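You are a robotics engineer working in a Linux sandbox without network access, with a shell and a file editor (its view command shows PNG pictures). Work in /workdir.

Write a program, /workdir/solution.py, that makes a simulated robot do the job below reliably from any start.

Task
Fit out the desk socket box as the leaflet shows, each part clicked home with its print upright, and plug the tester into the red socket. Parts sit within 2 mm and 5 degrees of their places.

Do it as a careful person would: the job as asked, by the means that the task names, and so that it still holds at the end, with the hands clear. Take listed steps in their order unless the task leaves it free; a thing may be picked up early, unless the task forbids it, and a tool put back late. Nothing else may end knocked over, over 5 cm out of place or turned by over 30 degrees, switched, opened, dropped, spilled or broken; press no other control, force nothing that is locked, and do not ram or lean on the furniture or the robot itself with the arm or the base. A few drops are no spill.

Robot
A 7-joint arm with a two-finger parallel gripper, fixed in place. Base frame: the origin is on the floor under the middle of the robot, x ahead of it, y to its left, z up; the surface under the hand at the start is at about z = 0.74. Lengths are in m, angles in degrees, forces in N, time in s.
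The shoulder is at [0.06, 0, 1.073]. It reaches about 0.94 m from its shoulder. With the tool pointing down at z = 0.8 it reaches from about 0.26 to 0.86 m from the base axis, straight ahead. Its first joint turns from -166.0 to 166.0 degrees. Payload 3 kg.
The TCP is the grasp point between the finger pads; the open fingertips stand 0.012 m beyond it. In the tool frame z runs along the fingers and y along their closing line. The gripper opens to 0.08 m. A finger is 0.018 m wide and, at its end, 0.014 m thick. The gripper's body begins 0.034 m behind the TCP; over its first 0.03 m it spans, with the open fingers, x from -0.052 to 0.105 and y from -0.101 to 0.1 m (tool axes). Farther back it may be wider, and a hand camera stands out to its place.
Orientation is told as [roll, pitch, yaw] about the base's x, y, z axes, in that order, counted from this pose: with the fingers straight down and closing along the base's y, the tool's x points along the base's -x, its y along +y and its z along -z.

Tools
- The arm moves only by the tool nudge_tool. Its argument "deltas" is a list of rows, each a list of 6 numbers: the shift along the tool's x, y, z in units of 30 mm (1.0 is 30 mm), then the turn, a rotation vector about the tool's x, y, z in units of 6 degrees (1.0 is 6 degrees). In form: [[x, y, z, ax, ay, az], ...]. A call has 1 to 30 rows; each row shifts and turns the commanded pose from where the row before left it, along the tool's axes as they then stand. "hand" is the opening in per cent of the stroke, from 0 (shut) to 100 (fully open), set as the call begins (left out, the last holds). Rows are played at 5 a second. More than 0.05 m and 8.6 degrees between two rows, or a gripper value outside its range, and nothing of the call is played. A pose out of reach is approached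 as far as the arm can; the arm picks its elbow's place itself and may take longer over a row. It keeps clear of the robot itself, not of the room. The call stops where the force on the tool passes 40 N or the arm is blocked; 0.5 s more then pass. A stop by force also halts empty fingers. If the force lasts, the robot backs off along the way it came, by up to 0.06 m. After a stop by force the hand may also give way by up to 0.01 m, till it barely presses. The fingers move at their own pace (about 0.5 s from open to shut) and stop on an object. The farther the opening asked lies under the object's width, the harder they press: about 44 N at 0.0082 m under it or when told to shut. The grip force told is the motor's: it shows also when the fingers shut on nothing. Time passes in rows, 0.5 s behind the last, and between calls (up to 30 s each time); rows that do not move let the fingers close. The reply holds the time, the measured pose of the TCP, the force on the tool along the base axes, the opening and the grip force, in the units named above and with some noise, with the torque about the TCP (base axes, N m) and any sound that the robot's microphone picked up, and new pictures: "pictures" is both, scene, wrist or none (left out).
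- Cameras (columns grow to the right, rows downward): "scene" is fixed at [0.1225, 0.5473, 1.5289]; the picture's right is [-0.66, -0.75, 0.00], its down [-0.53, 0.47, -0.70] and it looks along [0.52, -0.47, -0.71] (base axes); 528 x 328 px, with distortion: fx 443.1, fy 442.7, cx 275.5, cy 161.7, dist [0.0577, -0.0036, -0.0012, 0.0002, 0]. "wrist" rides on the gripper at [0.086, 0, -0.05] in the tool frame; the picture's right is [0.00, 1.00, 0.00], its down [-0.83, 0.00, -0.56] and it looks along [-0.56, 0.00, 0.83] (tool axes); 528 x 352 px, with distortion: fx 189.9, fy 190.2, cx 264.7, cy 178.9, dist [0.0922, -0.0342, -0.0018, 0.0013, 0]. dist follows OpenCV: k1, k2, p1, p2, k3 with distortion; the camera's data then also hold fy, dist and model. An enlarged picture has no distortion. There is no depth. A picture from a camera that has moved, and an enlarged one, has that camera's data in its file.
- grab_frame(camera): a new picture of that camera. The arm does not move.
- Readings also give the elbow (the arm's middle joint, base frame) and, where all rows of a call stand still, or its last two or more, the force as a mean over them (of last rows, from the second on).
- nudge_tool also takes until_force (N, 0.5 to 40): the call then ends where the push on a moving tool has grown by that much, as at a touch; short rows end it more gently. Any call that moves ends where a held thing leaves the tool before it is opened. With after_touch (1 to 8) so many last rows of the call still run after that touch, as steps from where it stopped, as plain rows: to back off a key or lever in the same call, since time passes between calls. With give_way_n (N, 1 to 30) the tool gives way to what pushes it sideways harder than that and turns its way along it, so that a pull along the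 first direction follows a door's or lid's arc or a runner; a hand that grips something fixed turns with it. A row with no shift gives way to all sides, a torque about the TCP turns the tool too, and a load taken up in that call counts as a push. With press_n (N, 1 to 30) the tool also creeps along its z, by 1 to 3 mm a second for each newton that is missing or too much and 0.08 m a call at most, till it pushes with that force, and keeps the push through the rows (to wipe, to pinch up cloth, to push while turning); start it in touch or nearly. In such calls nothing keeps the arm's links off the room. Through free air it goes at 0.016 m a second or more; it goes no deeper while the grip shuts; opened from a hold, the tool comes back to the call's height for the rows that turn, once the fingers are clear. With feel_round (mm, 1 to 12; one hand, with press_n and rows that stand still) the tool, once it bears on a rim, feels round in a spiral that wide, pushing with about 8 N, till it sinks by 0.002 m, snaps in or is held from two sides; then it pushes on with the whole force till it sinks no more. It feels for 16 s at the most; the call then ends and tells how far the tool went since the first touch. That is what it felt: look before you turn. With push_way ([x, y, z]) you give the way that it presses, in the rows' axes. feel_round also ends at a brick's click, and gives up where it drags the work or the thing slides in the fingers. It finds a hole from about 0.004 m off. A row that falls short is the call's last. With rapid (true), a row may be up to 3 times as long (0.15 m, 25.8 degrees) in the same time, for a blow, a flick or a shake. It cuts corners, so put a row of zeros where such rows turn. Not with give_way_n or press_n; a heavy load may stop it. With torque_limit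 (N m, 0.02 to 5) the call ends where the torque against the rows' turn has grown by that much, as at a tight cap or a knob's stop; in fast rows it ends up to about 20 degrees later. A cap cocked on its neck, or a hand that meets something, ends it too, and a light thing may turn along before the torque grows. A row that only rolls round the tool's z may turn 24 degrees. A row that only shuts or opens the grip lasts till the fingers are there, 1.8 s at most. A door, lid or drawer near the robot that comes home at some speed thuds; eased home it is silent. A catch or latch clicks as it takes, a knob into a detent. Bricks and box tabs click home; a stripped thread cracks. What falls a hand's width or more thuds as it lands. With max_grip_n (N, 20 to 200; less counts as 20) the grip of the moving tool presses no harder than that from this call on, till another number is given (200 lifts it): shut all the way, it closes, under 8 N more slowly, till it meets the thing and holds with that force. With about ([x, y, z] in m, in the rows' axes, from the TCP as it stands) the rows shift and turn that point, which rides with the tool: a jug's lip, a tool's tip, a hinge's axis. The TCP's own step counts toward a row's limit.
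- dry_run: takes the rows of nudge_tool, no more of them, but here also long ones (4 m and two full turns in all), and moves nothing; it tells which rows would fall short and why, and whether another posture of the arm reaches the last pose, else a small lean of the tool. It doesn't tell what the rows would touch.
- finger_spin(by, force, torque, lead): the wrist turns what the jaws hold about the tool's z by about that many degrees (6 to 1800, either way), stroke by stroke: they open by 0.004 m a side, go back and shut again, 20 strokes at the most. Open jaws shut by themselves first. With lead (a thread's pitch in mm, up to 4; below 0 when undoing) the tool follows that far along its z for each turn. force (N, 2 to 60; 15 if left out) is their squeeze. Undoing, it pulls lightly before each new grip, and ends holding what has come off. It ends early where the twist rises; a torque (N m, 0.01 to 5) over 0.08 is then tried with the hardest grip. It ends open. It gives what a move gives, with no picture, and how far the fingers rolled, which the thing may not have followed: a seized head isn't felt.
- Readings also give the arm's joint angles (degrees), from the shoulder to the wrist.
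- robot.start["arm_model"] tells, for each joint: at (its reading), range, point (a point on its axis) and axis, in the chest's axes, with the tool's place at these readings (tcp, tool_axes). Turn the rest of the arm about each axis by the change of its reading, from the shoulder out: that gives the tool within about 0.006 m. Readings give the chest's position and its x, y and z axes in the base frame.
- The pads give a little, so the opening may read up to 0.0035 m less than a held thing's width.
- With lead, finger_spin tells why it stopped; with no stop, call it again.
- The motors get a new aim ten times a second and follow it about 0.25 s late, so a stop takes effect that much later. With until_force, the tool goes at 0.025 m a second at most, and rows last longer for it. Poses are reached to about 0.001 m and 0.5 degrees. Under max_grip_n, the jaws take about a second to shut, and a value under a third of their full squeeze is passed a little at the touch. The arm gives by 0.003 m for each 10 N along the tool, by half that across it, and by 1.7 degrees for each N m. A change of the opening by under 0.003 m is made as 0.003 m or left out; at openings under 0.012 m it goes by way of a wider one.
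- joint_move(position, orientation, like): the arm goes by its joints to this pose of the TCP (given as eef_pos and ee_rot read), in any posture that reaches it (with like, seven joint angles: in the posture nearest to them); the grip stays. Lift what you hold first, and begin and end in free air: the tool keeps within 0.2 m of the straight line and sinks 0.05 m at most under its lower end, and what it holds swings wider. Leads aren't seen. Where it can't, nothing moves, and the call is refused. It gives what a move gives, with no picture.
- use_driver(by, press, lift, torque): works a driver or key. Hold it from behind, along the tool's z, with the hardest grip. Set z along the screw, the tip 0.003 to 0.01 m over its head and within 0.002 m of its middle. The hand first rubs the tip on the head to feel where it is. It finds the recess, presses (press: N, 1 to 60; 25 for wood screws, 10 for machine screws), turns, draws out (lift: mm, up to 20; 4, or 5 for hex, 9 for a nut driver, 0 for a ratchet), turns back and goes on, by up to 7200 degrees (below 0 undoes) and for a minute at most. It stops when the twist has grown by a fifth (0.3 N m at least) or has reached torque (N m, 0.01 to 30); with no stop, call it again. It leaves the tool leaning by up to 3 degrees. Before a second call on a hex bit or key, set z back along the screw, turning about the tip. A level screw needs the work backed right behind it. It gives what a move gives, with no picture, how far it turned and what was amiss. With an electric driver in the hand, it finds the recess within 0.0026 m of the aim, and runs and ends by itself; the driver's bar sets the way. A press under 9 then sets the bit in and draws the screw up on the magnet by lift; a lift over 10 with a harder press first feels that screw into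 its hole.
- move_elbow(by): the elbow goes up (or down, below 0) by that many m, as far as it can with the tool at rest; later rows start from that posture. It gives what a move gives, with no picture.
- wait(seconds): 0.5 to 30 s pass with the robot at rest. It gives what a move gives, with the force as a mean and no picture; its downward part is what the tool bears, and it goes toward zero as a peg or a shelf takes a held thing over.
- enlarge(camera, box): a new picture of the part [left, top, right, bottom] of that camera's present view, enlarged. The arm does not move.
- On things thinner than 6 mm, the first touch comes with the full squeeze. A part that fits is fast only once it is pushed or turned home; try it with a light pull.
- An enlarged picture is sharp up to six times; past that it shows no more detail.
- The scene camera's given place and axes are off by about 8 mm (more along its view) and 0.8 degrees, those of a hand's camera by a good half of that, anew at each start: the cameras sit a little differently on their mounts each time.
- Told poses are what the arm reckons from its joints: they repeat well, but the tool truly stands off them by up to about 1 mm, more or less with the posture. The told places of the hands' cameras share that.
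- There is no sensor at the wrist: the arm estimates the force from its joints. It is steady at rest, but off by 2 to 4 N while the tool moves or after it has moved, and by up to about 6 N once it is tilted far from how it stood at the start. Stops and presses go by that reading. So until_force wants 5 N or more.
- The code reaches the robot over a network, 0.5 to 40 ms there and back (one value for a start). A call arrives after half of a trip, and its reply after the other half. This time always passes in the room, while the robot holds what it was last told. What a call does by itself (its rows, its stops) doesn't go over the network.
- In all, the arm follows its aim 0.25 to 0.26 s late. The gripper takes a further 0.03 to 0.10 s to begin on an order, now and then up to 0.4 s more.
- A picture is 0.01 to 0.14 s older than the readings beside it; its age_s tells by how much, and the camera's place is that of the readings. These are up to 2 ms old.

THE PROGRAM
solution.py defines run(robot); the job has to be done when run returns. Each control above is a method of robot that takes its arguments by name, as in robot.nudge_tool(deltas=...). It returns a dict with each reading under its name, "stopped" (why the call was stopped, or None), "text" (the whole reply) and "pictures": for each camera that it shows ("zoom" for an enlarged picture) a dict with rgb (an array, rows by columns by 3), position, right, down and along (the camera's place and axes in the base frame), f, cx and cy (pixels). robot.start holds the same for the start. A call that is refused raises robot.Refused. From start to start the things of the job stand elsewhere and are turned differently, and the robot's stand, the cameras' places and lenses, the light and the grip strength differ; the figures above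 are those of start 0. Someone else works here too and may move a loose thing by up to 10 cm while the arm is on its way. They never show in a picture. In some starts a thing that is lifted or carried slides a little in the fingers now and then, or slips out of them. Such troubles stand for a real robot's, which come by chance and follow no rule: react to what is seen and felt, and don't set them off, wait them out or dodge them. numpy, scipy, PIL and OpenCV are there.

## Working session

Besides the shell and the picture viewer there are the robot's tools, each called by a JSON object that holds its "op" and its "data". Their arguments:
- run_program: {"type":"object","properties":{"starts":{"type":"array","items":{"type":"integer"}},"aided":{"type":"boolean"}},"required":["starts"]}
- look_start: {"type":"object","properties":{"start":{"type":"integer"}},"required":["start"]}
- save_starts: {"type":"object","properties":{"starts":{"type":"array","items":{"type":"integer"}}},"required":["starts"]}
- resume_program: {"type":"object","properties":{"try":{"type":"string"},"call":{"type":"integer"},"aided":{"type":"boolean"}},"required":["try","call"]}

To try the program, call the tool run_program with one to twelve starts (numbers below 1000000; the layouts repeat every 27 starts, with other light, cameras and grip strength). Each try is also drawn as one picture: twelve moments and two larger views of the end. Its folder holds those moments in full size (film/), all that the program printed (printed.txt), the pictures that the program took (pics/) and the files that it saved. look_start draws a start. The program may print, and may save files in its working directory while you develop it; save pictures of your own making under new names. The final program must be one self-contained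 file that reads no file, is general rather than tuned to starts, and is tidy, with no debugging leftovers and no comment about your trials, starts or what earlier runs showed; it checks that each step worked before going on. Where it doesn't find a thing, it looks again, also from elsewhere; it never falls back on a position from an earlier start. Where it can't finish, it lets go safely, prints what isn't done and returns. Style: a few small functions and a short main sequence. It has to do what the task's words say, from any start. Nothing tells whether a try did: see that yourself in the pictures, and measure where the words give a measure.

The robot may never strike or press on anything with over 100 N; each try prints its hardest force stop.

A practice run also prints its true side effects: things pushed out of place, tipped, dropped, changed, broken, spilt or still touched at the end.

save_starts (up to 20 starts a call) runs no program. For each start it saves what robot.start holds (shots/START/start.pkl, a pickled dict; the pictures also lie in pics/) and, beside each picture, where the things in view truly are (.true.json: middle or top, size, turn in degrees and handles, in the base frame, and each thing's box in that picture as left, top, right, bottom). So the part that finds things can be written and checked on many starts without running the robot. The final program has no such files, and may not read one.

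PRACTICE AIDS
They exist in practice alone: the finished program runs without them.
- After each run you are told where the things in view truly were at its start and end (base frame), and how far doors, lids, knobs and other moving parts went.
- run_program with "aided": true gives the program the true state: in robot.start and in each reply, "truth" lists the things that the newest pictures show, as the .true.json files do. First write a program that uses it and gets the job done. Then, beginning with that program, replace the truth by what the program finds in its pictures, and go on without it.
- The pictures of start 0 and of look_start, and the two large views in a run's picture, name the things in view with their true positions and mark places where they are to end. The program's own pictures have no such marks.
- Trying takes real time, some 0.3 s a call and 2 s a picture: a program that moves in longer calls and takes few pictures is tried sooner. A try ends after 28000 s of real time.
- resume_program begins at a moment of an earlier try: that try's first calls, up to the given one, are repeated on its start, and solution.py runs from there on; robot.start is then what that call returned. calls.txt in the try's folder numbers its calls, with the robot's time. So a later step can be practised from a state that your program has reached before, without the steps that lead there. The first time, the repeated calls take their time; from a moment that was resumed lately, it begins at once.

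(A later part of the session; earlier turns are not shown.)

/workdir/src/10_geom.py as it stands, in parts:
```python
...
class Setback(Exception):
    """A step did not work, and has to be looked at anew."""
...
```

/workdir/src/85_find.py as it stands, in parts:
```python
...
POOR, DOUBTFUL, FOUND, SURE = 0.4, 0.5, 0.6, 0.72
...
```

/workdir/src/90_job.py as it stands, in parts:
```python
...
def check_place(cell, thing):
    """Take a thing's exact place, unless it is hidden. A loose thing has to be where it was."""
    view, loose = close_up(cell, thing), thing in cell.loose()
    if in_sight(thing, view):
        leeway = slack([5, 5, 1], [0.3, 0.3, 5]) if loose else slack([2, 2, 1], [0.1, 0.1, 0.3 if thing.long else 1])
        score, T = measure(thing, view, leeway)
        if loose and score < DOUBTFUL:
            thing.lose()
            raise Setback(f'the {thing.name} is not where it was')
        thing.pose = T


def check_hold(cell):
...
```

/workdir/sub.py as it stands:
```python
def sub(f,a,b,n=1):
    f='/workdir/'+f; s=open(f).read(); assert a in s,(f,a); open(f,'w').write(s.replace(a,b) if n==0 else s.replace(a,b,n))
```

```bash
cd /workdir && cat src/55_tumble.py src/60_desk.py src/70_plan.py
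```

```text
def rough_match(thing, poses, views, span):
    """For many poses at once: how well edges lie within span of the thing's, with its colour between them."""
    sides = np.vstack([np.roll(grid([-1, 1], [-1, 1], np.linspace(-0.8, 0.8, 5)), k, 1) for k in range(3)])
    points, along = sides * thing.half, abs(sides) < 1
    flesh = thing.faces[2][1][:30] * np.c_[np.full((30, 2), 0.9), np.linspace(-0.9, 0.9, 30)]
    desk, score = views[0].eye.desk, 0
    for view in views:
        local = inverse(view.camera) @ poses
        facing = ((inverse(local)[:, None, :3, 3] - points) * sides > 0) & ~along
        weight = np.array([0, 1, 0.4])[facing.sum(2)]
        uv = view.pixels(carry(local, points))
        step = unit(view.pixels(carry(local, points + along * MM)) - uv)[..., ::-1] * [-1, 1]
        step *= max(span / view.pixel_size(poses[0, :3, 3]), 1)
        jump = np.linalg.norm(sample(view.image, uv + step) - sample(view.image, uv - step), axis=2)
        colour = sample(view.likeness(*thing.palettes[-1]) - view.bare, view.pixels(carry(local, flesh)))
        score += (weight * jump / (jump + 25)).sum(1) / weight.sum(1) + 0.3 * colour.mean(1)
    inside = desk.distances(carry(poses, flesh), thing) <= 0
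    return score / len(views) - 0.4 * inside.any(0).mean(1)


def scattered(thing, poses, total, shifts, sweep):
    """Round each pose a row of random ones, itself the first. Their turns move the thing's corners by about sweep."""
    steps = np.random.default_rng(len(poses)).normal(size=(len(poses), total // len(poses), 6))
    steps[:, 0] = 0
    radii = np.hypot(np.roll(thing.half, 1), np.roll(thing.half, 2))
    return poses[:, None] @ moved(np.eye(4), steps * np.r_[np.full(3, shifts), sweep / radii])


def distinct(thing, poses, count):
    """The first few poses that differ in their outlines."""
    kept = []
    for T in poses:
        corners = carry(T, SIGNS * thing.half)
        if all(np.linalg.norm(corners[:, None] - other, axis=2).min(1).max() > 5 * MM for _, other in kept):
            kept.append((T, corners))
    return [T for T, _ in kept[:count]]


def tumbled(thing, views, centre, radius):
    """The quality and pose of a thing that lies on others or leans on them, by a random search in all attitudes."""
    floors = views[0].eye.desk.height + np.array([0, 20, 40, 55]) * MM
    seeds = [T for floor in floors for T in footprints(thing, views, centre, radius, floor, 3)]
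    if not seeds:
        return 0.0, None
    poses = scattered(thing, np.array(seeds), 20000, 8 * MM, 30 * MM).reshape(-1, 4, 4)
    scores = rough_match(thing, poses, views, 4 * MM)
    for span, keep in ((3, 200), (2.5, 120), (2, 60), (1.5, 40), (1, 30), (1, 20)):
        tries = scattered(thing, poses[np.argsort(-scores)[:keep]], 4000, span * MM, 1.4 * span * MM)
        scores = rough_match(thing, tries.reshape(-1, 4, 4), views, span * MM).reshape(keep, -1)
        poses, scores = tries[np.arange(keep), scores.argmax(1)], scores.max(1)
    return better(*(right_way_round(thing, T, views, FREE) for T in distinct(thing, poses[np.argsort(-scores)], 3)))


def astray(thing, views, centre, radius):
    """The quality and pose of a thing that does not rest on the desk: it may also have sunk into its own seat."""
    sunk = best_of(thing, [refine(thing, T, views, FREE, 4 * MM) for T in thing.way_in], views)
    return better(sunk, tumbled(thing, views, centre, radius))


# ---------------------------------------------------------------- room on the desk

def body_points():
    """Points on the underside of the gripper's body, its side box and its camera, in the tool's frame."""
    pieces = [([(-22, -34), (0, -34), (22, -34), *grid([-32, 32], [-50, -72, -95])], np.linspace(-103, 103, 17)),
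              ([(-40, -43), (-52, -43), (-52, -61), (-52, -80)], (-17, 0, 17)),
              ([(97, -49), (107, -66), (78, -62), (88, -80), (55, -76)], (-22, 0, 22))]
    return np.array([(x, y, z) for section, across in pieces for x, z in section for y in across]) * MM


def finger_points(width, across=(0, 0.5, 1)):
    """Points in the fingers at this opening, at some shares of their thickness from the pads."""
    x, y, z, side = grid([-1, 0, 1], across, [12, 5, -2, -9, -17, -25, -34], [-1, 1]).T
    root = np.clip((4 - z) / 38, 0, 1)
    return np.c_[x * (9 + 3 * root), side * (y * (14 + 12 * root) + width / 2 / MM), z] * MM


BODY = body_points()
ARM_RADIUS = 0.06


class Desk:
    """The desk's height, the things on it, and a map of where it is bare (above 0) or cluttered (below)."""
    CELL = 3 * MM
    TICKS = np.arange(-270, 271) * CELL

    def __init__(self, things):
        self.things, self.height, self.frame, self.beyond = things, DESK_GUESS, np.eye(4), []
        self.bare = np.zeros((len(self.TICKS),) * 2, np.float32)

    def settle_on(self, box):
        self.frame = raised(box.pose, -box.half[2])
        self.height = self.frame[2, 3]

    def note(self, view):
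        points = carry(self.frame, grid(self.TICKS, self.TICKS, [2 * MM]))
        shown = view.shows(points, view.fingers + [(T, half + 4 * MM) for T, half in solids_of(self.things)])
        bare = sample(view.bare, view.project(points[shown]))
        self.bare.ravel()[shown] = self.bare.ravel()[shown] / 2 + bare - 0.5

    def bareness(self, points):
        local = (points - self.frame[:3, 3]) @ self.frame[:3, :3]
        return sample(self.bare, (local[..., 1::-1] - self.TICKS[0]) / self.CELL)

    def find_ends(self):
        """Mark off the space where the desk is not seen to go on: at the sides, behind, and toward the robot."""
        self.beyond = []
        for axis, side in ((0, -1), (0, 1), (1, 1), (1, -1)):
            bare, cluttered = (self.bare > 0.2).sum(1 - axis), (self.bare < -0.2).sum(1 - axis)
            extent = (side * self.TICKS)[(bare > 15) & (bare > cluttered)].max(initial=0.3)
            self.beyond.append((self.frame @ shift(np.eye(3)[axis] * side * (extent + 1)), np.ones(3)))

    def obstacles(self, but):
        """The solids to keep clear of. Walls may stand on three sides; the leaflet counts with the space behind it."""
        solids = self.beyond[:3]
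        for thing in self.things:
            if thing is not but and thing.pose is not None:
                low, high = thing.corners.min(0), thing.corners.max(0)
                if thing.name == 'leaflet':
                    low, high = low - [0.01, 0, 0.15], high + [0.01, 0.01, 0.003]
                if thing.name == 'box':
                    low, high = low - 4 * MM * X, high + 4 * MM * X
                solids.append((thing.pose @ shift((low + high) / 2), (high - low) / 2))
        return solids

    def distances(self, points, but=None):
        """From each point to the desk's top and to each obstacle near by, along a new first axis."""
        result, flat = [points[..., 2] - self.height], points.reshape(-1, 3)
        middle, spread = flat.mean(0), np.linalg.norm(np.ptp(flat, axis=0)) / 2 + 0.1
        for T, half in self.obstacles(but):
            if np.linalg.norm(T[:3, 3] - middle) < spread + np.linalg.norm(half):
                beyond = np.maximum(abs((points - T[:3, 3]) @ T[:3, :3]) - half, 0)
                result.append(np.sqrt((beyond ** 2).sum(-1)))
        return np.array(result)

    def crowding(self, tools, span, opening, thing):
        """For each tool pose, a cost that grows as the hand, shut or open, nears anything but the thing it is for."""
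        fingers = carry(tools, np.vstack([finger_points(span - MM, [0]), finger_points(opening)]))
        room = self.distances(fingers, thing).min(-1)
        body = self.distances(carry(tools, BODY), thing).min(-1) - 3 * MM
        cost = np.exp(-room / (3 * MM)).sum(0) + 2 * np.exp(-body / (8 * MM)).sum(0)
        on_clutter = ((self.bareness(fingers) < -0.2) & (fingers[..., 2] < self.height + 9 * MM)).any(1)
        blocked = (room[0] < 1.5 * MM) | (room[1:] < 1.2 * MM).any(0) | (body < 3 * MM).any(0)
        return np.where(blocked, np.inf, cost + 4 * on_clutter)


# ---------------------------------------------------------------- planning a move of one part

PAD = grid(np.linspace(-7.5, 7.5, 5), [0], np.linspace(-6.5, 10.5, 6)) * MM
TILTS = (-40, -30, -20, -10, 0, 10, 20, 25, 30, 35, 40, 45, 50, 60)
Plan = collections.namedtuple('Plan', 'cost grip span opening goal skew', defaults=(None, 0))


class Goal(collections.namedtuple('Goal', 'seat host entry cost', defaults=(None, 0, 0))):
    """A pose for a part: on the desk, or in the frame of a host that it goes into by the depth entry."""

    @property
    def pose(self):
        return self.host.pose @ self.seat if self.host else self.seat


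def levelled(T):
    """The four quarter turns that bring a frame's z nearest to upright."""
    return QUARTER_TURNS[np.argsort(-(T @ QUARTER_TURNS)[:, 2, 2], kind='stable')[:4]]


def skewed(T, angle):
    return moved(T, np.r_[0, 0, 0, np.radians(angle) * Z])


def tilt_of(tool):
    return np.degrees(np.arctan2(tool[..., 2, 0], -tool[..., 2, 2]))


def way_out(thing, tool):
    """How the fingers leave a thing: lengthwise from the bezel's windows, else as steeply as their pads allow."""
    return -tool[:3, 2] if thing and thing.long else unit(Z - tool[2, 1] * tool[:3, 1])


def grasps(thing, T, handle):
    """For each attitude of the hand to a thing at T, a plan with a choice of grips: tool poses in its frame."""
    faces = [Q for Q in QUARTER_TURNS if Q[2, 2] and (T @ Q)[2, 2] > -0.3] if thing.long else levelled(T)
    for Q, tilt in itertools.product(faces, TILTS):
        half, frame = handle.half @ abs(Q[:3, :3]), shift(handle.x * X) @ Q
        span, along = 2 * half[1], np.linspace(-1, 1, 7) * np.clip(half[0] * 0.75, 10 * MM, 15 * MM)
        places = grid(along, [0], half[2] + np.arange(-12, 8, 1.5) * MM)
        grips = shift(places) @ hand_turn(0, tilt)
        overlap = (np.clip((half - abs(carry(grips, PAD))) / (3 * MM) + 0.5, 0, 1)).prod(2).mean(1)
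        fits = (overlap > 0.15) & ~thing.meets(carry(frame @ grips, BODY), 5 * MM)
        fits &= ~thing.meets(carry(frame @ grips, finger_points(span + handle.play)), 2 * MM)
        costs = 2.5 * (1 - np.minimum(overlap / 0.8, 1)) ** 2 + (places[:, 0] / 0.025) ** 2 + (tilt / 60) ** 2
        costs += 3 * abs(Q[2, 1]) + abs(handle.skew) / 10 + abs(handle.x) / 0.06
        if fits.any() and span < 0.062:
            yield Plan(costs[fits], frame @ grips[fits], span, span + handle.play, skew=handle.skew)


def cheapest_first(picks):
    return sorted((pick for pick in picks if np.isfinite(pick.cost.min())), key=lambda pick: pick.cost.min())


class Planner:
    """Chooses how to take a part, and where to put it next."""

    def __init__(self, kinematics, desk):
        self.kinematics, self.desk, self.failures = kinematics, desk, []

    def strain(self, tool, thing):
        """The cost of the arm's posture at this tool pose and above it, and of having failed there before."""
        posture, low = self.kinematics.solve(tool)
        if posture is None:
            return np.inf
        above, high = self.kinematics.solve(shift(0.07 * way_out(thing, tool)) @ tool, posture)
        room = self.desk.distances(self.kinematics.forward(posture[None])[1][0], thing).min() - ARM_RADIUS
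        if above is None or abs(above - posture).max() > 50 or room < 0.008:
            return np.inf
        failures = sum(np.less(gap(tool, failed), (0.02, 12)).all() for failed in self.failures)
        return (low + high) / 4 + np.exp(-room / 0.02) + 0.7 * failures ** 2

    def picks(self, thing, T, handles):
        """The ways to take the thing at T by these handles, cheapest first."""
        found = []
        for pick in (pick for handle in handles for pick in grasps(thing, T, handle)):
            tools = skewed(T, pick.skew) @ pick.grip
            for opening, extra in ((pick.opening, 0), (pick.span + NARROW, 0.5)):
                total = pick.cost + extra + self.desk.crowding(tools, pick.span, opening, thing)
                if total.min() < 4 or pick.skew or opening <= pick.span + NARROW:
                    break
            if np.isfinite(total.min()):
                found.append(pick._replace(cost=total + self.strain(tools[total.argmin()], thing), opening=opening))
        return cheapest_first(found)

    def best(self, thing, picks, goals, tilts=(-50, 60)):
        """The cheapest plan that takes the thing to one of the goals, or None."""
        best = Plan(np.inf, None, 0, 0)
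        for pick, goal in sorted(itertools.product(picks, goals), key=lambda pair: pair[0].cost.min() + pair[1].cost):
            if pick.cost.min() + goal.cost >= best.cost:
                break
            tools = goal.pose @ pick.grip
            if tilts[0] - 1 <= tilt_of(tools[0]) <= tilts[1] + 1 and abs(tools[0, 2, 1]) < 0.5:
                total = pick.cost + goal.cost + self.desk.crowding(tools, pick.span, pick.span + NARROW, thing)
                k = total.argmin()
                if total[k] < best.cost:
                    plan = pick._replace(cost=total[k] + self.strain(tools[k], thing), grip=pick.grip[k], goal=goal)
                    best = plan if plan.cost < best.cost else best
        return best if best.goal else None

    def stands(self, thing, T, block):
        """Goals on the block, if it is free, with the thing a quarter turn nearer to upright. Its holes take pins."""
        if self.desk.distances(carry(block.pose, (block.half[2] + 0.02) * Z[None]), thing).min() < 0.015:
            return []
        if upside_down(T):
            return [Goal(thing.resting(turn(Z, yaw) @ turn(axis, 90), block.half[2]), block)
                    for yaw in range(0, 360, 30) for axis in (X, Y)]
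        return [Goal(raised(turn(Z, yaw), block.half[2] + thing.half[2]), block, thing.pins)
                for yaw in range(0, 360, 180 if thing.pins else 30)]

    def spots(self, thing, T):
        """Goals on bare desk, in easy reach, at which the thing rests on the same side as at T."""
        side, goals = inverse(levelled(T)[0]), []
        radii, angles = grid(np.arange(0.42, 0.71, 0.04), np.arange(-60, 105, 4)).T
        places = self.kinematics.around(angles, radii, self.desk.height)
        half = abs(side[:3, :3]) @ thing.half
        patch = grid(*(np.linspace(-h - 0.025, h + 0.025, int(h / 0.004) + 9) for h in half[:2]), [0])
        for yaw in range(0, 360, 30):
            flat = shift(places) @ turn(Z, yaw)
            fits = (self.desk.bareness(carry(flat, patch)) > 0.2).all(1)
            if fits.any():
                room = self.desk.distances(carry(flat[fits], patch[::3]), thing)[1:].min((0, 2), initial=1)
                costs = 4 * np.exp(-room / 0.03) + 2 * np.linalg.norm(places[fits, :2] - T[:2, 3], axis=1)
                costs += ((radii[fits] - 0.58) / 0.1) ** 2
                goals += [Goal(thing.resting(flat[fits][k] @ side, self.desk.height), cost=costs[k])
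                          for k in np.argsort(costs)[:3] if room[k] > 0]
        return goals

    def onward(self, thing, T, picks, homes, block):
        """A plan that fits the thing if it is upright at T, or else turns it up: the bezel on the desk."""
        if upright(T):
            return self.best(thing, picks, homes, (-10, 20))
        if thing.long:
            return self.best(thing, picks, self.spots(thing, shift(T[:3, 3]) @ turn(X, 90 * upside_down(T))))
        least_tilt = 0 if thing.pins and not upside_down(T) else -50
        return self.best(thing, picks, self.stands(thing, T, block), (least_tilt, 60))

    def next_move(self, thing, homes, block):
        """The plan for the thing as it lies. Where it lies badly, it is first moved to a better spot."""
        picks = self.picks(thing, thing.pose, thing.handles(thing.pose))
        direct = self.onward(thing, thing.pose, picks, homes, block)
        if direct and direct.cost < 6:
            return direct
        if not picks or picks[0].cost.min() > 4:
            picks = cheapest_first(picks + self.picks(thing, thing.pose, thing.spare_handles))
        spots = self.spots(thing, thing.pose)
        for _ in range(12):
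            aside = self.best(thing, picks[:4], spots)
            if not aside:
                break
            T = aside.goal.pose
            then = self.onward(thing, T, self.picks(thing, T, thing.handles(T)), homes, block)
            if then and then.cost < min(6.5, direct.cost - 1.5 if direct else np.inf):
                return aside
            spots = [spot for spot in spots if gap(spot.pose, T)[1] > 1]
        if not direct:
            raise Setback(f'there is no way to take the {thing.name}')
        return direct
```

```bash
cd /workdir && cat src/80_cell.py src/85_find.py; cat build.sh; cat src/exp.py
```

```text
# ---------------------------------------------------------------- getting about

class Cell:
    """The robot at its desk."""

    def __init__(self, robot):
        self.things = make_things()
        self.arm = Arm(robot)
        self.desk = Desk(self.things.values())
        self.eye = Eye(robot, self.arm, self.desk)
        self.kinematics = self.arm.kinematics
        self.planner = Planner(self.kinematics, self.desk)
        self.held, self.grip, self.origin = None, None, None
        self.fixed = [self.things['box'], self.things['leaflet']]
        scene = camera_pose(robot.start['pictures']['scene'])
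        self.work_bearing = bearing(scene[:3, 3] - scene[:3, 2] * (scene[2, 3] - DESK_GUESS) / scene[2, 2]
                                    - self.kinematics.shoulder)

    def loose(self):
        return [thing for thing in self.things.values() if thing not in self.fixed and thing is not self.held]

    def hand_points(self):
        load = [carry(inverse(self.grip), self.held.corners)] if self.held else []
        return np.vstack([BODY, finger_points(self.arm.width), *load])

    def hand_room(self, tools):
        """The least distance of the hand and its load from anything, at each tool pose."""
        return self.desk.distances(carry(tools, self.hand_points()), self.held).min((0, 2))

    def room(self, postures):
        """The least distance of the arm, the hand and its load from anything, at each posture."""
        tools, balls = self.kinematics.forward(postures)
        return np.minimum(self.hand_room(tools), self.desk.distances(balls, self.held).min((0, 2)) - ARM_RADIUS)

    def aloft(self, tool, height):
        return raised(tool, max(0, self.desk.height + height - carry(tool, self.hand_points())[:, 2].min()))


def swing_is_clear(cell, start, end):
    """Whether the hand goes about straight from one posture to another, with nothing in the arm's way."""
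    postures = np.linspace(start, end, 24)
    path = cell.kinematics.forward(postures)[0][:, :3, 3]
    if (abs(path - np.linspace(path[0], path[-1], 24)) > [0.1, 0.1, 0.035]).any():
        return False
    room = cell.room(postures)
    return room.min() > min(0.022, *room[[0, -1]] - MM)


def halfway(cell, start, end, height):
    """Postures to pass through between two others: on the straight line, or with the hand upright and in easy reach."""
    kinematics, middle = cell.kinematics, (start + end) / 2
    tools = kinematics.forward(np.array([start, middle, end]))[0]
    place = tools[::2, :3, 3].mean(0)
    yield kinematics.solve(cell.aloft(pose(tools[1, :3, :3], place), height), middle)[0]
    angle = bearing(place - kinematics.shoulder)
    easy = kinematics.solve(cell.aloft(shift(kinematics.around(angle, 0.52, place[2])) @ hand_turn(angle), height))[0]
    yield None if easy is None else np.r_[easy[:6], middle[6]]


def bridge(cell, start, end, height, splits=3):
    """Postures that lead on from the start to the end by clear swings, or None."""
    if swing_is_clear(cell, start, end):
        return [end]
    for middle in halfway(cell, start, end, height) if splits else ():
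        there = middle is not None and bridge(cell, start, middle, height, splits - 1)
        onward = there and bridge(cell, middle, end, height, splits - 1)
        if onward:
            return there + onward
    return None


def route(cell, target, height):
    """Poses and postures from above the hand to above the target, or None."""
    solve = cell.kinematics.solve
    start, end = cell.aloft(cell.arm.aim, height), cell.aloft(target, height)
    first, last = solve(start, cell.arm.posture)[0], solve(end, solve(target)[0])[0]
    if first is None:
        start, first = cell.arm.aim, cell.arm.posture
    way = last is not None and bridge(cell, first, last, height)
    return way and [(start, first), *((cell.kinematics.tool_at(q), q) for q in way[:-1]), (end, last)]


def reach(cell, target):
    """Up, across and down to the target, no higher than need be. False if there is no way."""
    arm = cell.arm

    def straight(T, pace):
        return gap(arm.aim, T)[0] < MM or arm.glide(T, pace)

    for height in (0.075, 0.1, 0.13, 0.17, 0.22):
        way = route(cell, target, height)
        if way:
            if straight(way[0][0], 0.025) and all(arm.swing(T, q) for T, q in way[1:]) and straight(target, 0.01):
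                return True
            require(not arm.stopped, f'the arm was stopped: {arm.stopped}')
    return False


def travel(cell, target):
    require(reach(cell, target), 'there is no clear way for the arm')


def reach_any(cell, tools, costs):
    """Go to the tool pose that costs least, counting the arm's strain and its way. False if none is in reach."""
    choices = []
    for tool, cost in zip(tools, costs):
        posture, strain = cell.kinematics.solve(tool) if np.isfinite(cost) else (None, cost)
        if posture is not None and cell.room(posture[None])[0] > 0.03:
            choices.append((cost + strain / 2 + abs(posture - cell.arm.posture).max() / 250, tool))
    return any(reach(cell, tool) for _, tool in sorted(choices, key=lambda choice: choice[0])[:4])


# ---------------------------------------------------------------- finding things

POOR, DOUBTFUL, FOUND, SURE = 0.4, 0.5, 0.6, 0.72
NEAR_BOX = ((-0.2, -0.045), (0, -0.045), (0.22, -0.045))
FAR_FROM_BOX = ((0.3, -0.2), (0.3, 0.08), (-0.25, 0.08), (-0.2, -0.2))


def overview(cell, point):
    """A picture of the desk round a point, from high up."""
    angle = bearing(point - cell.kinematics.shoulder)
    yaws, tilts = grid([0, -20, 20], [17, 8, 26, -2, -15]).T
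    tools = cell.eye.tool_pose(hand_turn(angle + yaws, tilts), point, 0.52)
    require(reach_any(cell, tools, abs(yaws) / 20 + abs(tilts - 17) / 9), 'a viewpoint is out of reach')
    return cell.eye.enlarge(cell.eye.size * [0.13, 0], cell.eye.size * [0.87, 0.74])


def look_round(cell, outline, distance, sides):
    """Pictures of these points, with the hand turned and tilted by about the angles of each side."""
    centre = outline.mean(0)
    for yaw, tilt in sides:
        yaws, tilts = grid([0, -15, 15, -30, 30, -50, 50, -70, 70], [0, 10, -10, -20, 25]).T
        attitudes = hand_turn(bearing(centre - cell.kinematics.shoulder) + yaw + yaws, tilt + tilts)
        if reach_any(cell, cell.eye.tool_pose(attitudes, centre, distance), abs(yaws) / 15 + abs(tilts) / 10):
            yield cell.eye.look(outline)


def spot_box(box, view, centre, radius):
    """The rough pose of the box on the desk, from one picture."""
    starts = footprints(box, [view], centre, radius, DESK_GUESS, 3)
    score, T = better(*(apparent(box, T @ turn(Z, yaw), view) for T in starts for yaw in (0, 180)))
    require(score > DOUBTFUL, 'the box is not in view')
    return box.resting(shift(T[:3, 3]) @ turn(Z, bearing(T[:3, 0])), DESK_GUESS)


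def spot_leaflet(cell, views):
    box, leaflet = cell.fixed
    score, T = leaning_pose(leaflet, box, views)
    require(score > 0.3, 'the leaflet is not in view')
    leaflet.pose = T


def measure_box(cell, first_view):
    """Look at the box from several sides, to learn its pose and how the camera sits on the hand. Gives the pictures."""
    box, views = cell.things['box'], [first_view]
    outline = box.outline(raised(box.pose, 0.005), 0.015)
    for view in look_round(cell, outline, 0.22, ((0, 25), (-90, 0), (0, -20), (90, 0))):
        views.append(view)
        calibrate(box, views)
    require(len(views) > 2, 'the box cannot be seen from near by')
    calibrate(box, views)
    require(edge_match(box, box.pose, views) > 0.8, 'the pictures of the box do not agree')
    return views


def find_box(cell):
    """Find and measure the box, and the leaflet behind it."""
    (box, leaflet), eye = cell.fixed, cell.eye
    for turned in (-7, -35, 20, -20, 5, -50, 35):
        point = cell.kinematics.around(cell.work_bearing + turned, 0.62, DESK_GUESS)
        with setbacks_told():
            view = overview(cell, point)
            box.pose, leaflet.pose, eye.correction = None, None, np.eye(4)
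            eye.balance_on_desk(view)
            rough = spot_box(box, view, point, 0.35)
            close, wide = eye.look(box.outline(rough, 0.04)), eye.wide()
            box.pose = spot_box(box, close, rough[:3, 3], 0.03)
            spot_leaflet(cell, [wide])
            spot_leaflet(cell, [wide, *measure_box(cell, close)])
            return cell.desk.settle_on(box)
    raise Setback('the box and its leaflet were not found')


def find_loose(cell, things, views, centre, radius):
    """Give each of the things its pose, if the views show it on the desk. The surest is settled first."""
    for thing in things:
        thing.lose()
    fits = {thing: search(thing, views, centre, radius, cell.desk.height) for thing in things}
    for thing in sorted(things, key=lambda thing: -fits[thing][0]):
        score, T = fits[thing]
        if score > FOUND and cell.desk.distances(T[None, :3, 3])[1:].min(initial=1) < 4 * MM:
            score, T = search(thing, views, centre, radius, cell.desk.height)
        thing.pose = T if score > FOUND else None
    for view in views:
        cell.desk.note(view)


def survey(cell, places):
    """Look for all that is missing, from above these places round the box. Gives the pictures."""
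    views = []
    for point in carry(cell.desk.frame, np.c_[places, np.zeros(len(places))]):
        with setbacks_told():
            views.append(overview(cell, point))
    require(views, 'the desk cannot be looked over')
    find_loose(cell, [thing for thing in cell.loose() if thing.pose is None], views, cell.desk.frame[:3, 3], 0.55)
    cell.desk.find_ends()
    return views


def hunt(cell, thing, place):
    """A thing's pose or None, from three looks round a place. It may lie on top of others, or lean on them."""
    centre, radius = np.r_[place[:2], cell.desk.height + 0.02], 0.12 + thing.half.max()
    views = list(look_round(cell, centre + SIGNS * [radius, radius, 0.02], 0.3, ((0, 10), (100, -10), (-100, -10))))
    score, T = search(thing, views, centre, radius, cell.desk.height) if views else (0, None)
    if score < SURE and len(views) > 1:
        score, T = better((score, T), astray(thing, views, centre, radius))
    return T if score > DOUBTFUL else None


def guesses(cell, thing):
    """Poses for a thing, or None: as it is known, near its last places, in its seat, on the desk, on top of the box."""
    yield thing.pose
    for place in thing.trail[:-3:-1]:
        yield hunt(cell, thing, place)
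    yield from thing.way_in[:1] if thing.trail else ()
    for places in (NEAR_BOX, FAR_FROM_BOX):
        views = survey(cell, places)
        yield thing.pose
        for T in footprints(thing, views, cell.desk.frame[:3, 3], 0.55, cell.desk.height, 2):
            yield hunt(cell, thing, T[:3, 3])
    for place in carry(cell.desk.frame, np.outer([-0.08, 0.08], X)):
        yield hunt(cell, thing, place)


def recheck(cell, centre):
    """Find anew those loose things round the centre that are no longer where they were."""
    view, gone = cell.eye.look(centre + SIGNS * [0.12, 0.12, 0.01]), []
    for thing in cell.loose():
        T = thing.pose
        if T is not None and np.linalg.norm(T[:3, 3] - centre) < 0.08 + thing.half.max():
            if in_sight(thing, view) and quality(thing, refine(thing, T, [view], FLAT), [view]) < POOR:
                gone.append(thing)
    find_loose(cell, gone, [view], centre, 0.2)


def faces_shown(cell, thing, poses, cameras):
    """For each camera place, whether it sees the print of the thing in each of these poses."""
    normals, prints = poses[:, :3, 2], carry(poses, (thing.half[2] + MM) * Z[None])[:, 0]
    others = solids_of(cell.things.values(), thing)
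    return np.array([((unit(camera - prints) * normals).sum(1) > 0.35) & unhidden(camera, prints, others)
                     for camera in cameras]).reshape(-1, len(poses))


def next_viewpoint(cell, thing, views, unsure):
    """Go where faces are seen that may bear the print, or, if unsure, to a new side. False if none is needed."""
    centre, before = thing.pose[:3, 3], np.reshape([view.camera[:3, 3] for view in views], (-1, 3))
    poses = np.array([thing.pose, *(thing.pose @ Q for Q in thing.lookalikes)])
    unseen = ~faces_shown(cell, thing, poses, before).any(0)
    if not (unsure or unseen[0]):
        return False
    yaws, tilts = grid(np.arange(0, 360, 20), [-28, -14, 0, 15]).T
    tools = cell.eye.tool_pose(hand_turn(yaws, tilts), centre, 0.17 + thing.half.max())
    cameras, others = (tools @ cell.eye.mount)[:, :3, 3], solids_of(cell.things.values(), thing)
    news = faces_shown(cell, thing, poses, cameras) & unseen
    clear = np.array([unhidden(camera, thing.outline(thing.pose, -2 * MM), others).mean() for camera in cameras])
    repeated = (unit(cameras - centre) @ unit(before - centre).T).max(1, initial=0.7)
    costs = 4 * (1 - clear) + 10 * repeated - 2 * news[:, 0] - 3 * news.sum(1) / max(unseen.sum(), 1) + abs(tilts) / 30
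    return reach_any(cell, tools, np.where(news.any(1) | unsure, costs, np.inf))


def inspect(cell, thing):
    """Look at a thing from close by, until it is clear how it lies and which face bears its print."""
    views, score = [], 0
    while len(views) < 5 and next_viewpoint(cell, thing, views, score < SURE and len(views) < 3):
        if not views:
            recheck(cell, thing.pose[:3, 3])
            require(thing.pose is not None, f'the {thing.name} is no longer where it was')
        views.append(cell.eye.look(thing.outline(thing.pose, 0.015)))
        centre, T = thing.pose[:3, 3], refine(thing, slide(thing, thing.pose, views, 6 * MM), views, FLAT)
        score, T = better(right_way_round(thing, T, views), search(thing, views, centre, 0.02, thing.foot(T)))
        if score < SURE and len(views) > 1:
            score, T = better((score, T), astray(thing, views, centre, 0.02))
        # The bezel looks alike from both sides, so pictures do not change the belief in which is which.
        thing.pose = T @ turn(X, 180) if thing.long and T[:3, 2] @ thing.pose[:3, 2] < -0.5 else T
    require(score > FOUND, f'the {thing.name} is not where it seemed to be')


def locate(cell, thing):
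    """Know the thing's pose, wherever it has got to."""
    for T in guesses(cell, thing):
        if T is not None:
            thing.pose = T
            with setbacks_told():
                return inspect(cell, thing)
            thing.lose()
    raise Setback(f'the {thing.name} is not to be seen')


#!/bin/bash
cd /workdir; cat src/[0-9][0-9]_*.py "$@" > solution.py; python3 -m py_compile solution.py && wc -l solution.py


# ======== dev harness
import pickle, sys, time, traceback, os
LOG, OUT, CALLS, TRUTH = [], [], [0], {}
_NAMES = {'white socket module': 'white', 'red socket module': 'red', 'switch module': 'switch', 'charger module': 'charger', 'data module': 'data', 'yellow network jack': 'yellow', 'blue network jack': 'blue', 'socket box bezel': 'bezel', 'socket tester': 'tester'}
CELL = [None]
def say(*a):
    OUT.append(__import__('re').sub(r' +', ' ', f'[{CALLS[0]}] ' + ' '.join(str(x) for x in a)).replace('[ ', '[').replace(' ]', ']'))
def _stack():
    f, names = sys._getframe(2), []
    while f and f.f_code.co_name != 'run':
        if not f.f_code.co_name.startswith(('_', '<')): names.append(f.f_code.co_name)
        f = f.f_back
    return '/'.join(names[::-1])
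class _Robot:
    def __init__(self, robot, start):
        self._r, self.start, self.Refused = robot, start, robot.Refused
    def __getattr__(self, name):
        def _call(**kw):
            CALLS[0] += 1
            try: r = getattr(self._r, name)(**kw)
            except self.Refused as e:
                CALLS[0] -= 1; say('REFUSED', name, np.round(CELL[0].arm.posture), CELL[0].arm.tool[:3, 3].round(3), {k: np.round(v, 3) for k, v in kw.items()}, str(e)[:60]); raise
            for t in r.get('truth') or []:
                TRUTH[_NAMES.get(t['name'], t['name'])] = t
            c = CELL[0]
            if name == 'enlarge':
                p = dict(r['pictures']['zoom']); p['rgb'] = cv2.imencode('.png', p['rgb'])[1]
                LOG.append(dict(call=CALLS[0], tag=_stack().replace('close_up/', ''), pic=p, tool=c.arm.tool, w=c.arm.width, truth=r.get('truth'), corr=c.eye.correction.copy(), balance=c.eye.balance, poses={n: t.pose for n, t in c.things.items()}, held=c.held and c.held.name, grip=c.grip, walls=c.desk.beyond, height=c.desk.height, fitted={n: [(_key(p), x) for p, x in t.fitted] for n, t in c.things.items()}))
                say('  pic', len(LOG) - 1, _stack().replace('close_up/', '').split('/')[-3])
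            else:
                T = told_pose(r); e = step_between(c.arm.aim, T) if name == 'nudge_tool' else np.zeros(6)
                say('   ', _stack().replace('do_step/', '').replace('fit/', '').replace('carry_out/', '').replace('prepare/', '').replace('/glide', ''), 't%.0f' % r['time_s'], (T[:3, 3] * 1000).round(1), 'err', (e[:3] * 1000).round(1), np.degrees(e[3:]).round(2), 'F', np.round(r['force'], 1), 'w%.1f/%.0f' % (r['grip_width'] * 1000, r['finger_force']), r.get('heard') or '', (r['stopped'] or '')[:60])
            return r
        return _call
def _err(name, T=None):
    c = CELL[0]; th = __import__('copy').copy(c.things[name])
    if T is not None: th.pose = T
    if th.pose is None: return f'{name}:None'
    if name not in TRUTH: return f'{name}:{(th.pose[:3, 3] * 1000).round(1)}'
    t = TRUTH[name]; mid = carry(th.pose, ((th.corners.min(0) + th.corners.max(0)) / 2)[None])[0]
    return f"{name}: d{((mid - t['centre']) * 1000).round(1)} tilt {np.degrees(np.arccos(np.clip(th.pose[2, 2], -1, 1))):.1f}/{t['tilt']} yaw {bearing(th.pose[:3, 0]):.1f}/{t['yaw']} z {t['centre'][2]}"
def _key(thing): return [n for n, t in CELL[0].things.items() if t is thing][0]
def _wrap(name, after):
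    f = globals()[name]
    def _g(*a, **k):
        t = time.process_time(); r = f(*a, **k); say(name, after(r, *a), '(%.1fs)' % (time.process_time() - t)); return r
    globals()[name] = _g
def _state(label):
    c = CELL[0]
    pickle.dump(dict(call=CALLS[0], poses={n: t.pose for n, t in c.things.items()}, corr=c.eye.correction, balance=c.eye.balance, desk=(c.desk.height, c.desk.frame, c.desk.bare.astype(np.float16), c.desk.beyond), fitted={n: [(_key(p), x) for p, x in t.fitted] for n, t in c.things.items()}, fixed=[_key(t) for t in c.fixed], aim=c.arm.aim, posture=c.arm.posture, start=START[0]), open(f'state_{label}.pkl', 'wb'))
START, _Q = [None], [0]
_quality = quality
def quality(*a):
    _Q[0] = _quality(*a); return _Q[0]
_wrap('measure_box', lambda r, c, v: f"{_err('box')} yaw {bearing(c.things['box'].pose[:3, 0]):.2f} corr {(step_between(np.eye(4), c.eye.correction) * 1000).round(1)}")
_wrap('find_loose', lambda r, c, things, *a: ' | '.join(_err(_key(t)) for t in things))
_wrap('inspect', lambda r, c, t: _err(_key(t)) + ' q%.2f' % _quality.__call__(t, t.pose, [VIEW[0]]))
_wrap('measure', lambda r, t, *a: _err(_key(t), r[1]) + ' q%.2f' % r[0] + f' moved {(step_between(t.pose, r[1])[:3] * 1000).round(1)}')
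_wrap('hunt', lambda r, c, t, *a: _err(_key(t), r))
_wrap('astray', lambda r, t, *a: _err(_key(t), r[1]) + ' q%.2f' % r[0])
_wrap('check_hold', lambda r, c: _err(_key(c.held)) + f' grip {(c.grip[:3, 3] * 1000).round(1)} q{_quality(c.held, c.held.pose, [VIEW[0]]):.2f}')
VIEW = [None]
_enl = Eye.enlarge
def _enlarge(self, *a):
    VIEW[0] = _enl(self, *a); return VIEW[0]
Eye.enlarge = _enlarge
_next = Planner.next_move
def _next_move(self, thing, *a):
    t = time.process_time(); p = _next(self, thing, *a); A, B = thing.pose @ p.grip, p.goal.pose @ p.grip
    say('plan', thing.name, 'cost %.1f' % p.cost, 'grip', (p.grip[:3, 3] * 1000).round(1), 'span %.0f skew %d' % (p.span * 1000, p.skew), 'tilts %.0f %.0f' % (tilt_of(A), tilt_of(B)), 'goal', p.goal.pose[:3, 3].round(3), '(%.1fs)' % (time.process_time() - t)); return p
Planner.next_move = _next_move
_print = print
def print(*a):
    say('PRINT', *a)
_fit = fit
def fit(cell, name):
    if cell.things[name] in cell.fixed: return True
    _state(name if not os.path.exists(f'state_{name}.pkl') else f'{name}{CALLS[0]}'); say('==== fit', name)
    if name == os.environ.get('X', STOP): raise SystemExit
    return _fit(cell, name)
_Cell, _run = Cell, run
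RESUME, STOP = None, None
def Cell(robot):
    c = CELL[0] = _Cell(robot)
    if RESUME:
        s = RESUME
        for n, T in s['poses'].items(): c.things[n].pose = T
        c.eye.correction, c.eye.balance, c.fixed = s['corr'], s['balance'], [c.things[n] for n in s['fixed']]
        c.desk.height, c.desk.frame, c.desk.bare, c.desk.beyond = s['desk'][0], s['desk'][1], s['desk'][2].astype(np.float32), s['desk'][3]
        for n, l in s['fitted'].items(): c.things[n].fitted = [(c.things[p], x) for p, x in l]
        c.arm.read(robot._r.start); c.arm.aim = s['aim']; CALLS[0] = s['call']
        globals().update(find_box=lambda c: None)
        real = survey
        def _skip(*a): globals()['survey'] = real
        globals()['survey'] = _skip
    return c
def run(robot):
    global RESUME
    np.set_printoptions(precision=4, suppress=True, linewidth=200)
    if robot.start['time_s'] > 1: RESUME = pickle.load(open('/workdir/resume.pkl', 'rb'))
    START[0] = RESUME['start'] if RESUME else dict(robot.start)
    t0 = time.time()
    try:
        _run(_Robot(robot, START[0]))
    except SystemExit:
        pass
    except Exception:
        say(traceback.format_exc()); _print(traceback.format_exc()[-70:])
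    finally:
        say('real %.0f cpu %.0f' % (time.time() - t0, time.process_time()))
        pickle.dump(LOG, open('log.pkl', 'wb')); open('trace.txt', 'w').write('\n'.join(OUT) + '\n')
```

```bash
cd /workdir && python3 - <<'E'
from sub import sub
sub('src/90_job.py', """            raise Setback(f'the {thing.name} is not where it was')
        thing.pose = T
""", """            raise Setback(f'the {thing.name} is not where it was')
        if score > POOR:
            thing.pose = T
""")
E
cat sm.sh tr.sh; grep -h "^\[[0-9]*\] measure " runs/032_*/trace.txt | grep -o "measure [a-z]*:\|q[0-9.]*" | paste - - | awk '{print $2, $3}' | sort | awk '{k=$1; q=substr($2,2); n[k]++; if(!(k in m)||q<m[k])m[k]=q; if(q<0.4)l[k]++} END{for(k in n)print k,n[k],m[k],l[k]+0}'
```

```text
#!/bin/bash
# sm.sh NNN : setbacks and endings of a batch
for d in /workdir/runs/$1_start*; do echo "--- $(basename $d) picks $(grep -c ' plan ' $d/trace.txt) wiggles $(grep -c 'wiggle' $d/trace.txt) refused $(grep -c REFUSED $d/trace.txt) $(tail -1 $d/trace.txt)"; grep -hE "PRINT|Error|^Setback|[a-z]\.Setback" $d/trace.txt | sed -E 's/PRINT (Setback: )?//; s/; the commanded pose.*//; s/the arm was stopped: (stopped in row [0-9]+: )?//' | cut -c1-90 | head -${2:-12} | grep -v "^\[[0-9]*\] dropped" | sed -E "s/ (socket|module|jack|wooden)//g; s/the //g" | tr "\n" " "; echo; done
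#!/bin/bash
# tr.sh run_startK from to : compact trace between two calls
awk -v a=$2 -v b=$3 '{n=substr($1,2)+0; if(n>=a&&n<=b) print}' /workdir/runs/$1/trace.txt | grep -v "settle\|find_loose (" | sed -E 's/ err \[[^]]*\] \[[^]]*\]//; s/locate\/inspect\/next_viewpoint\/reach_any/view/; s/stopped in row [0-9]+: //; s/ \([0-9.]+s\)$//' | sed "s#move_on/##; s#travel/reach#travel#" | cut -c1-${4:-130}
box: 79 0.51 0
data: 49 0.73 0
block: 29 0.84 0
yellow: 36 0.70 0
white: 26 0.79 0
bezel: 33 0.24 2
switch: 40 0.62 0
red: 37 0.82 0
charger: 45 0.79 0
tester: 11 0.73 0
blue: 42 0.21 2
```

```bash
cd /workdir && ./build.sh src/exp.py
```

```text
1891 solution.py
```

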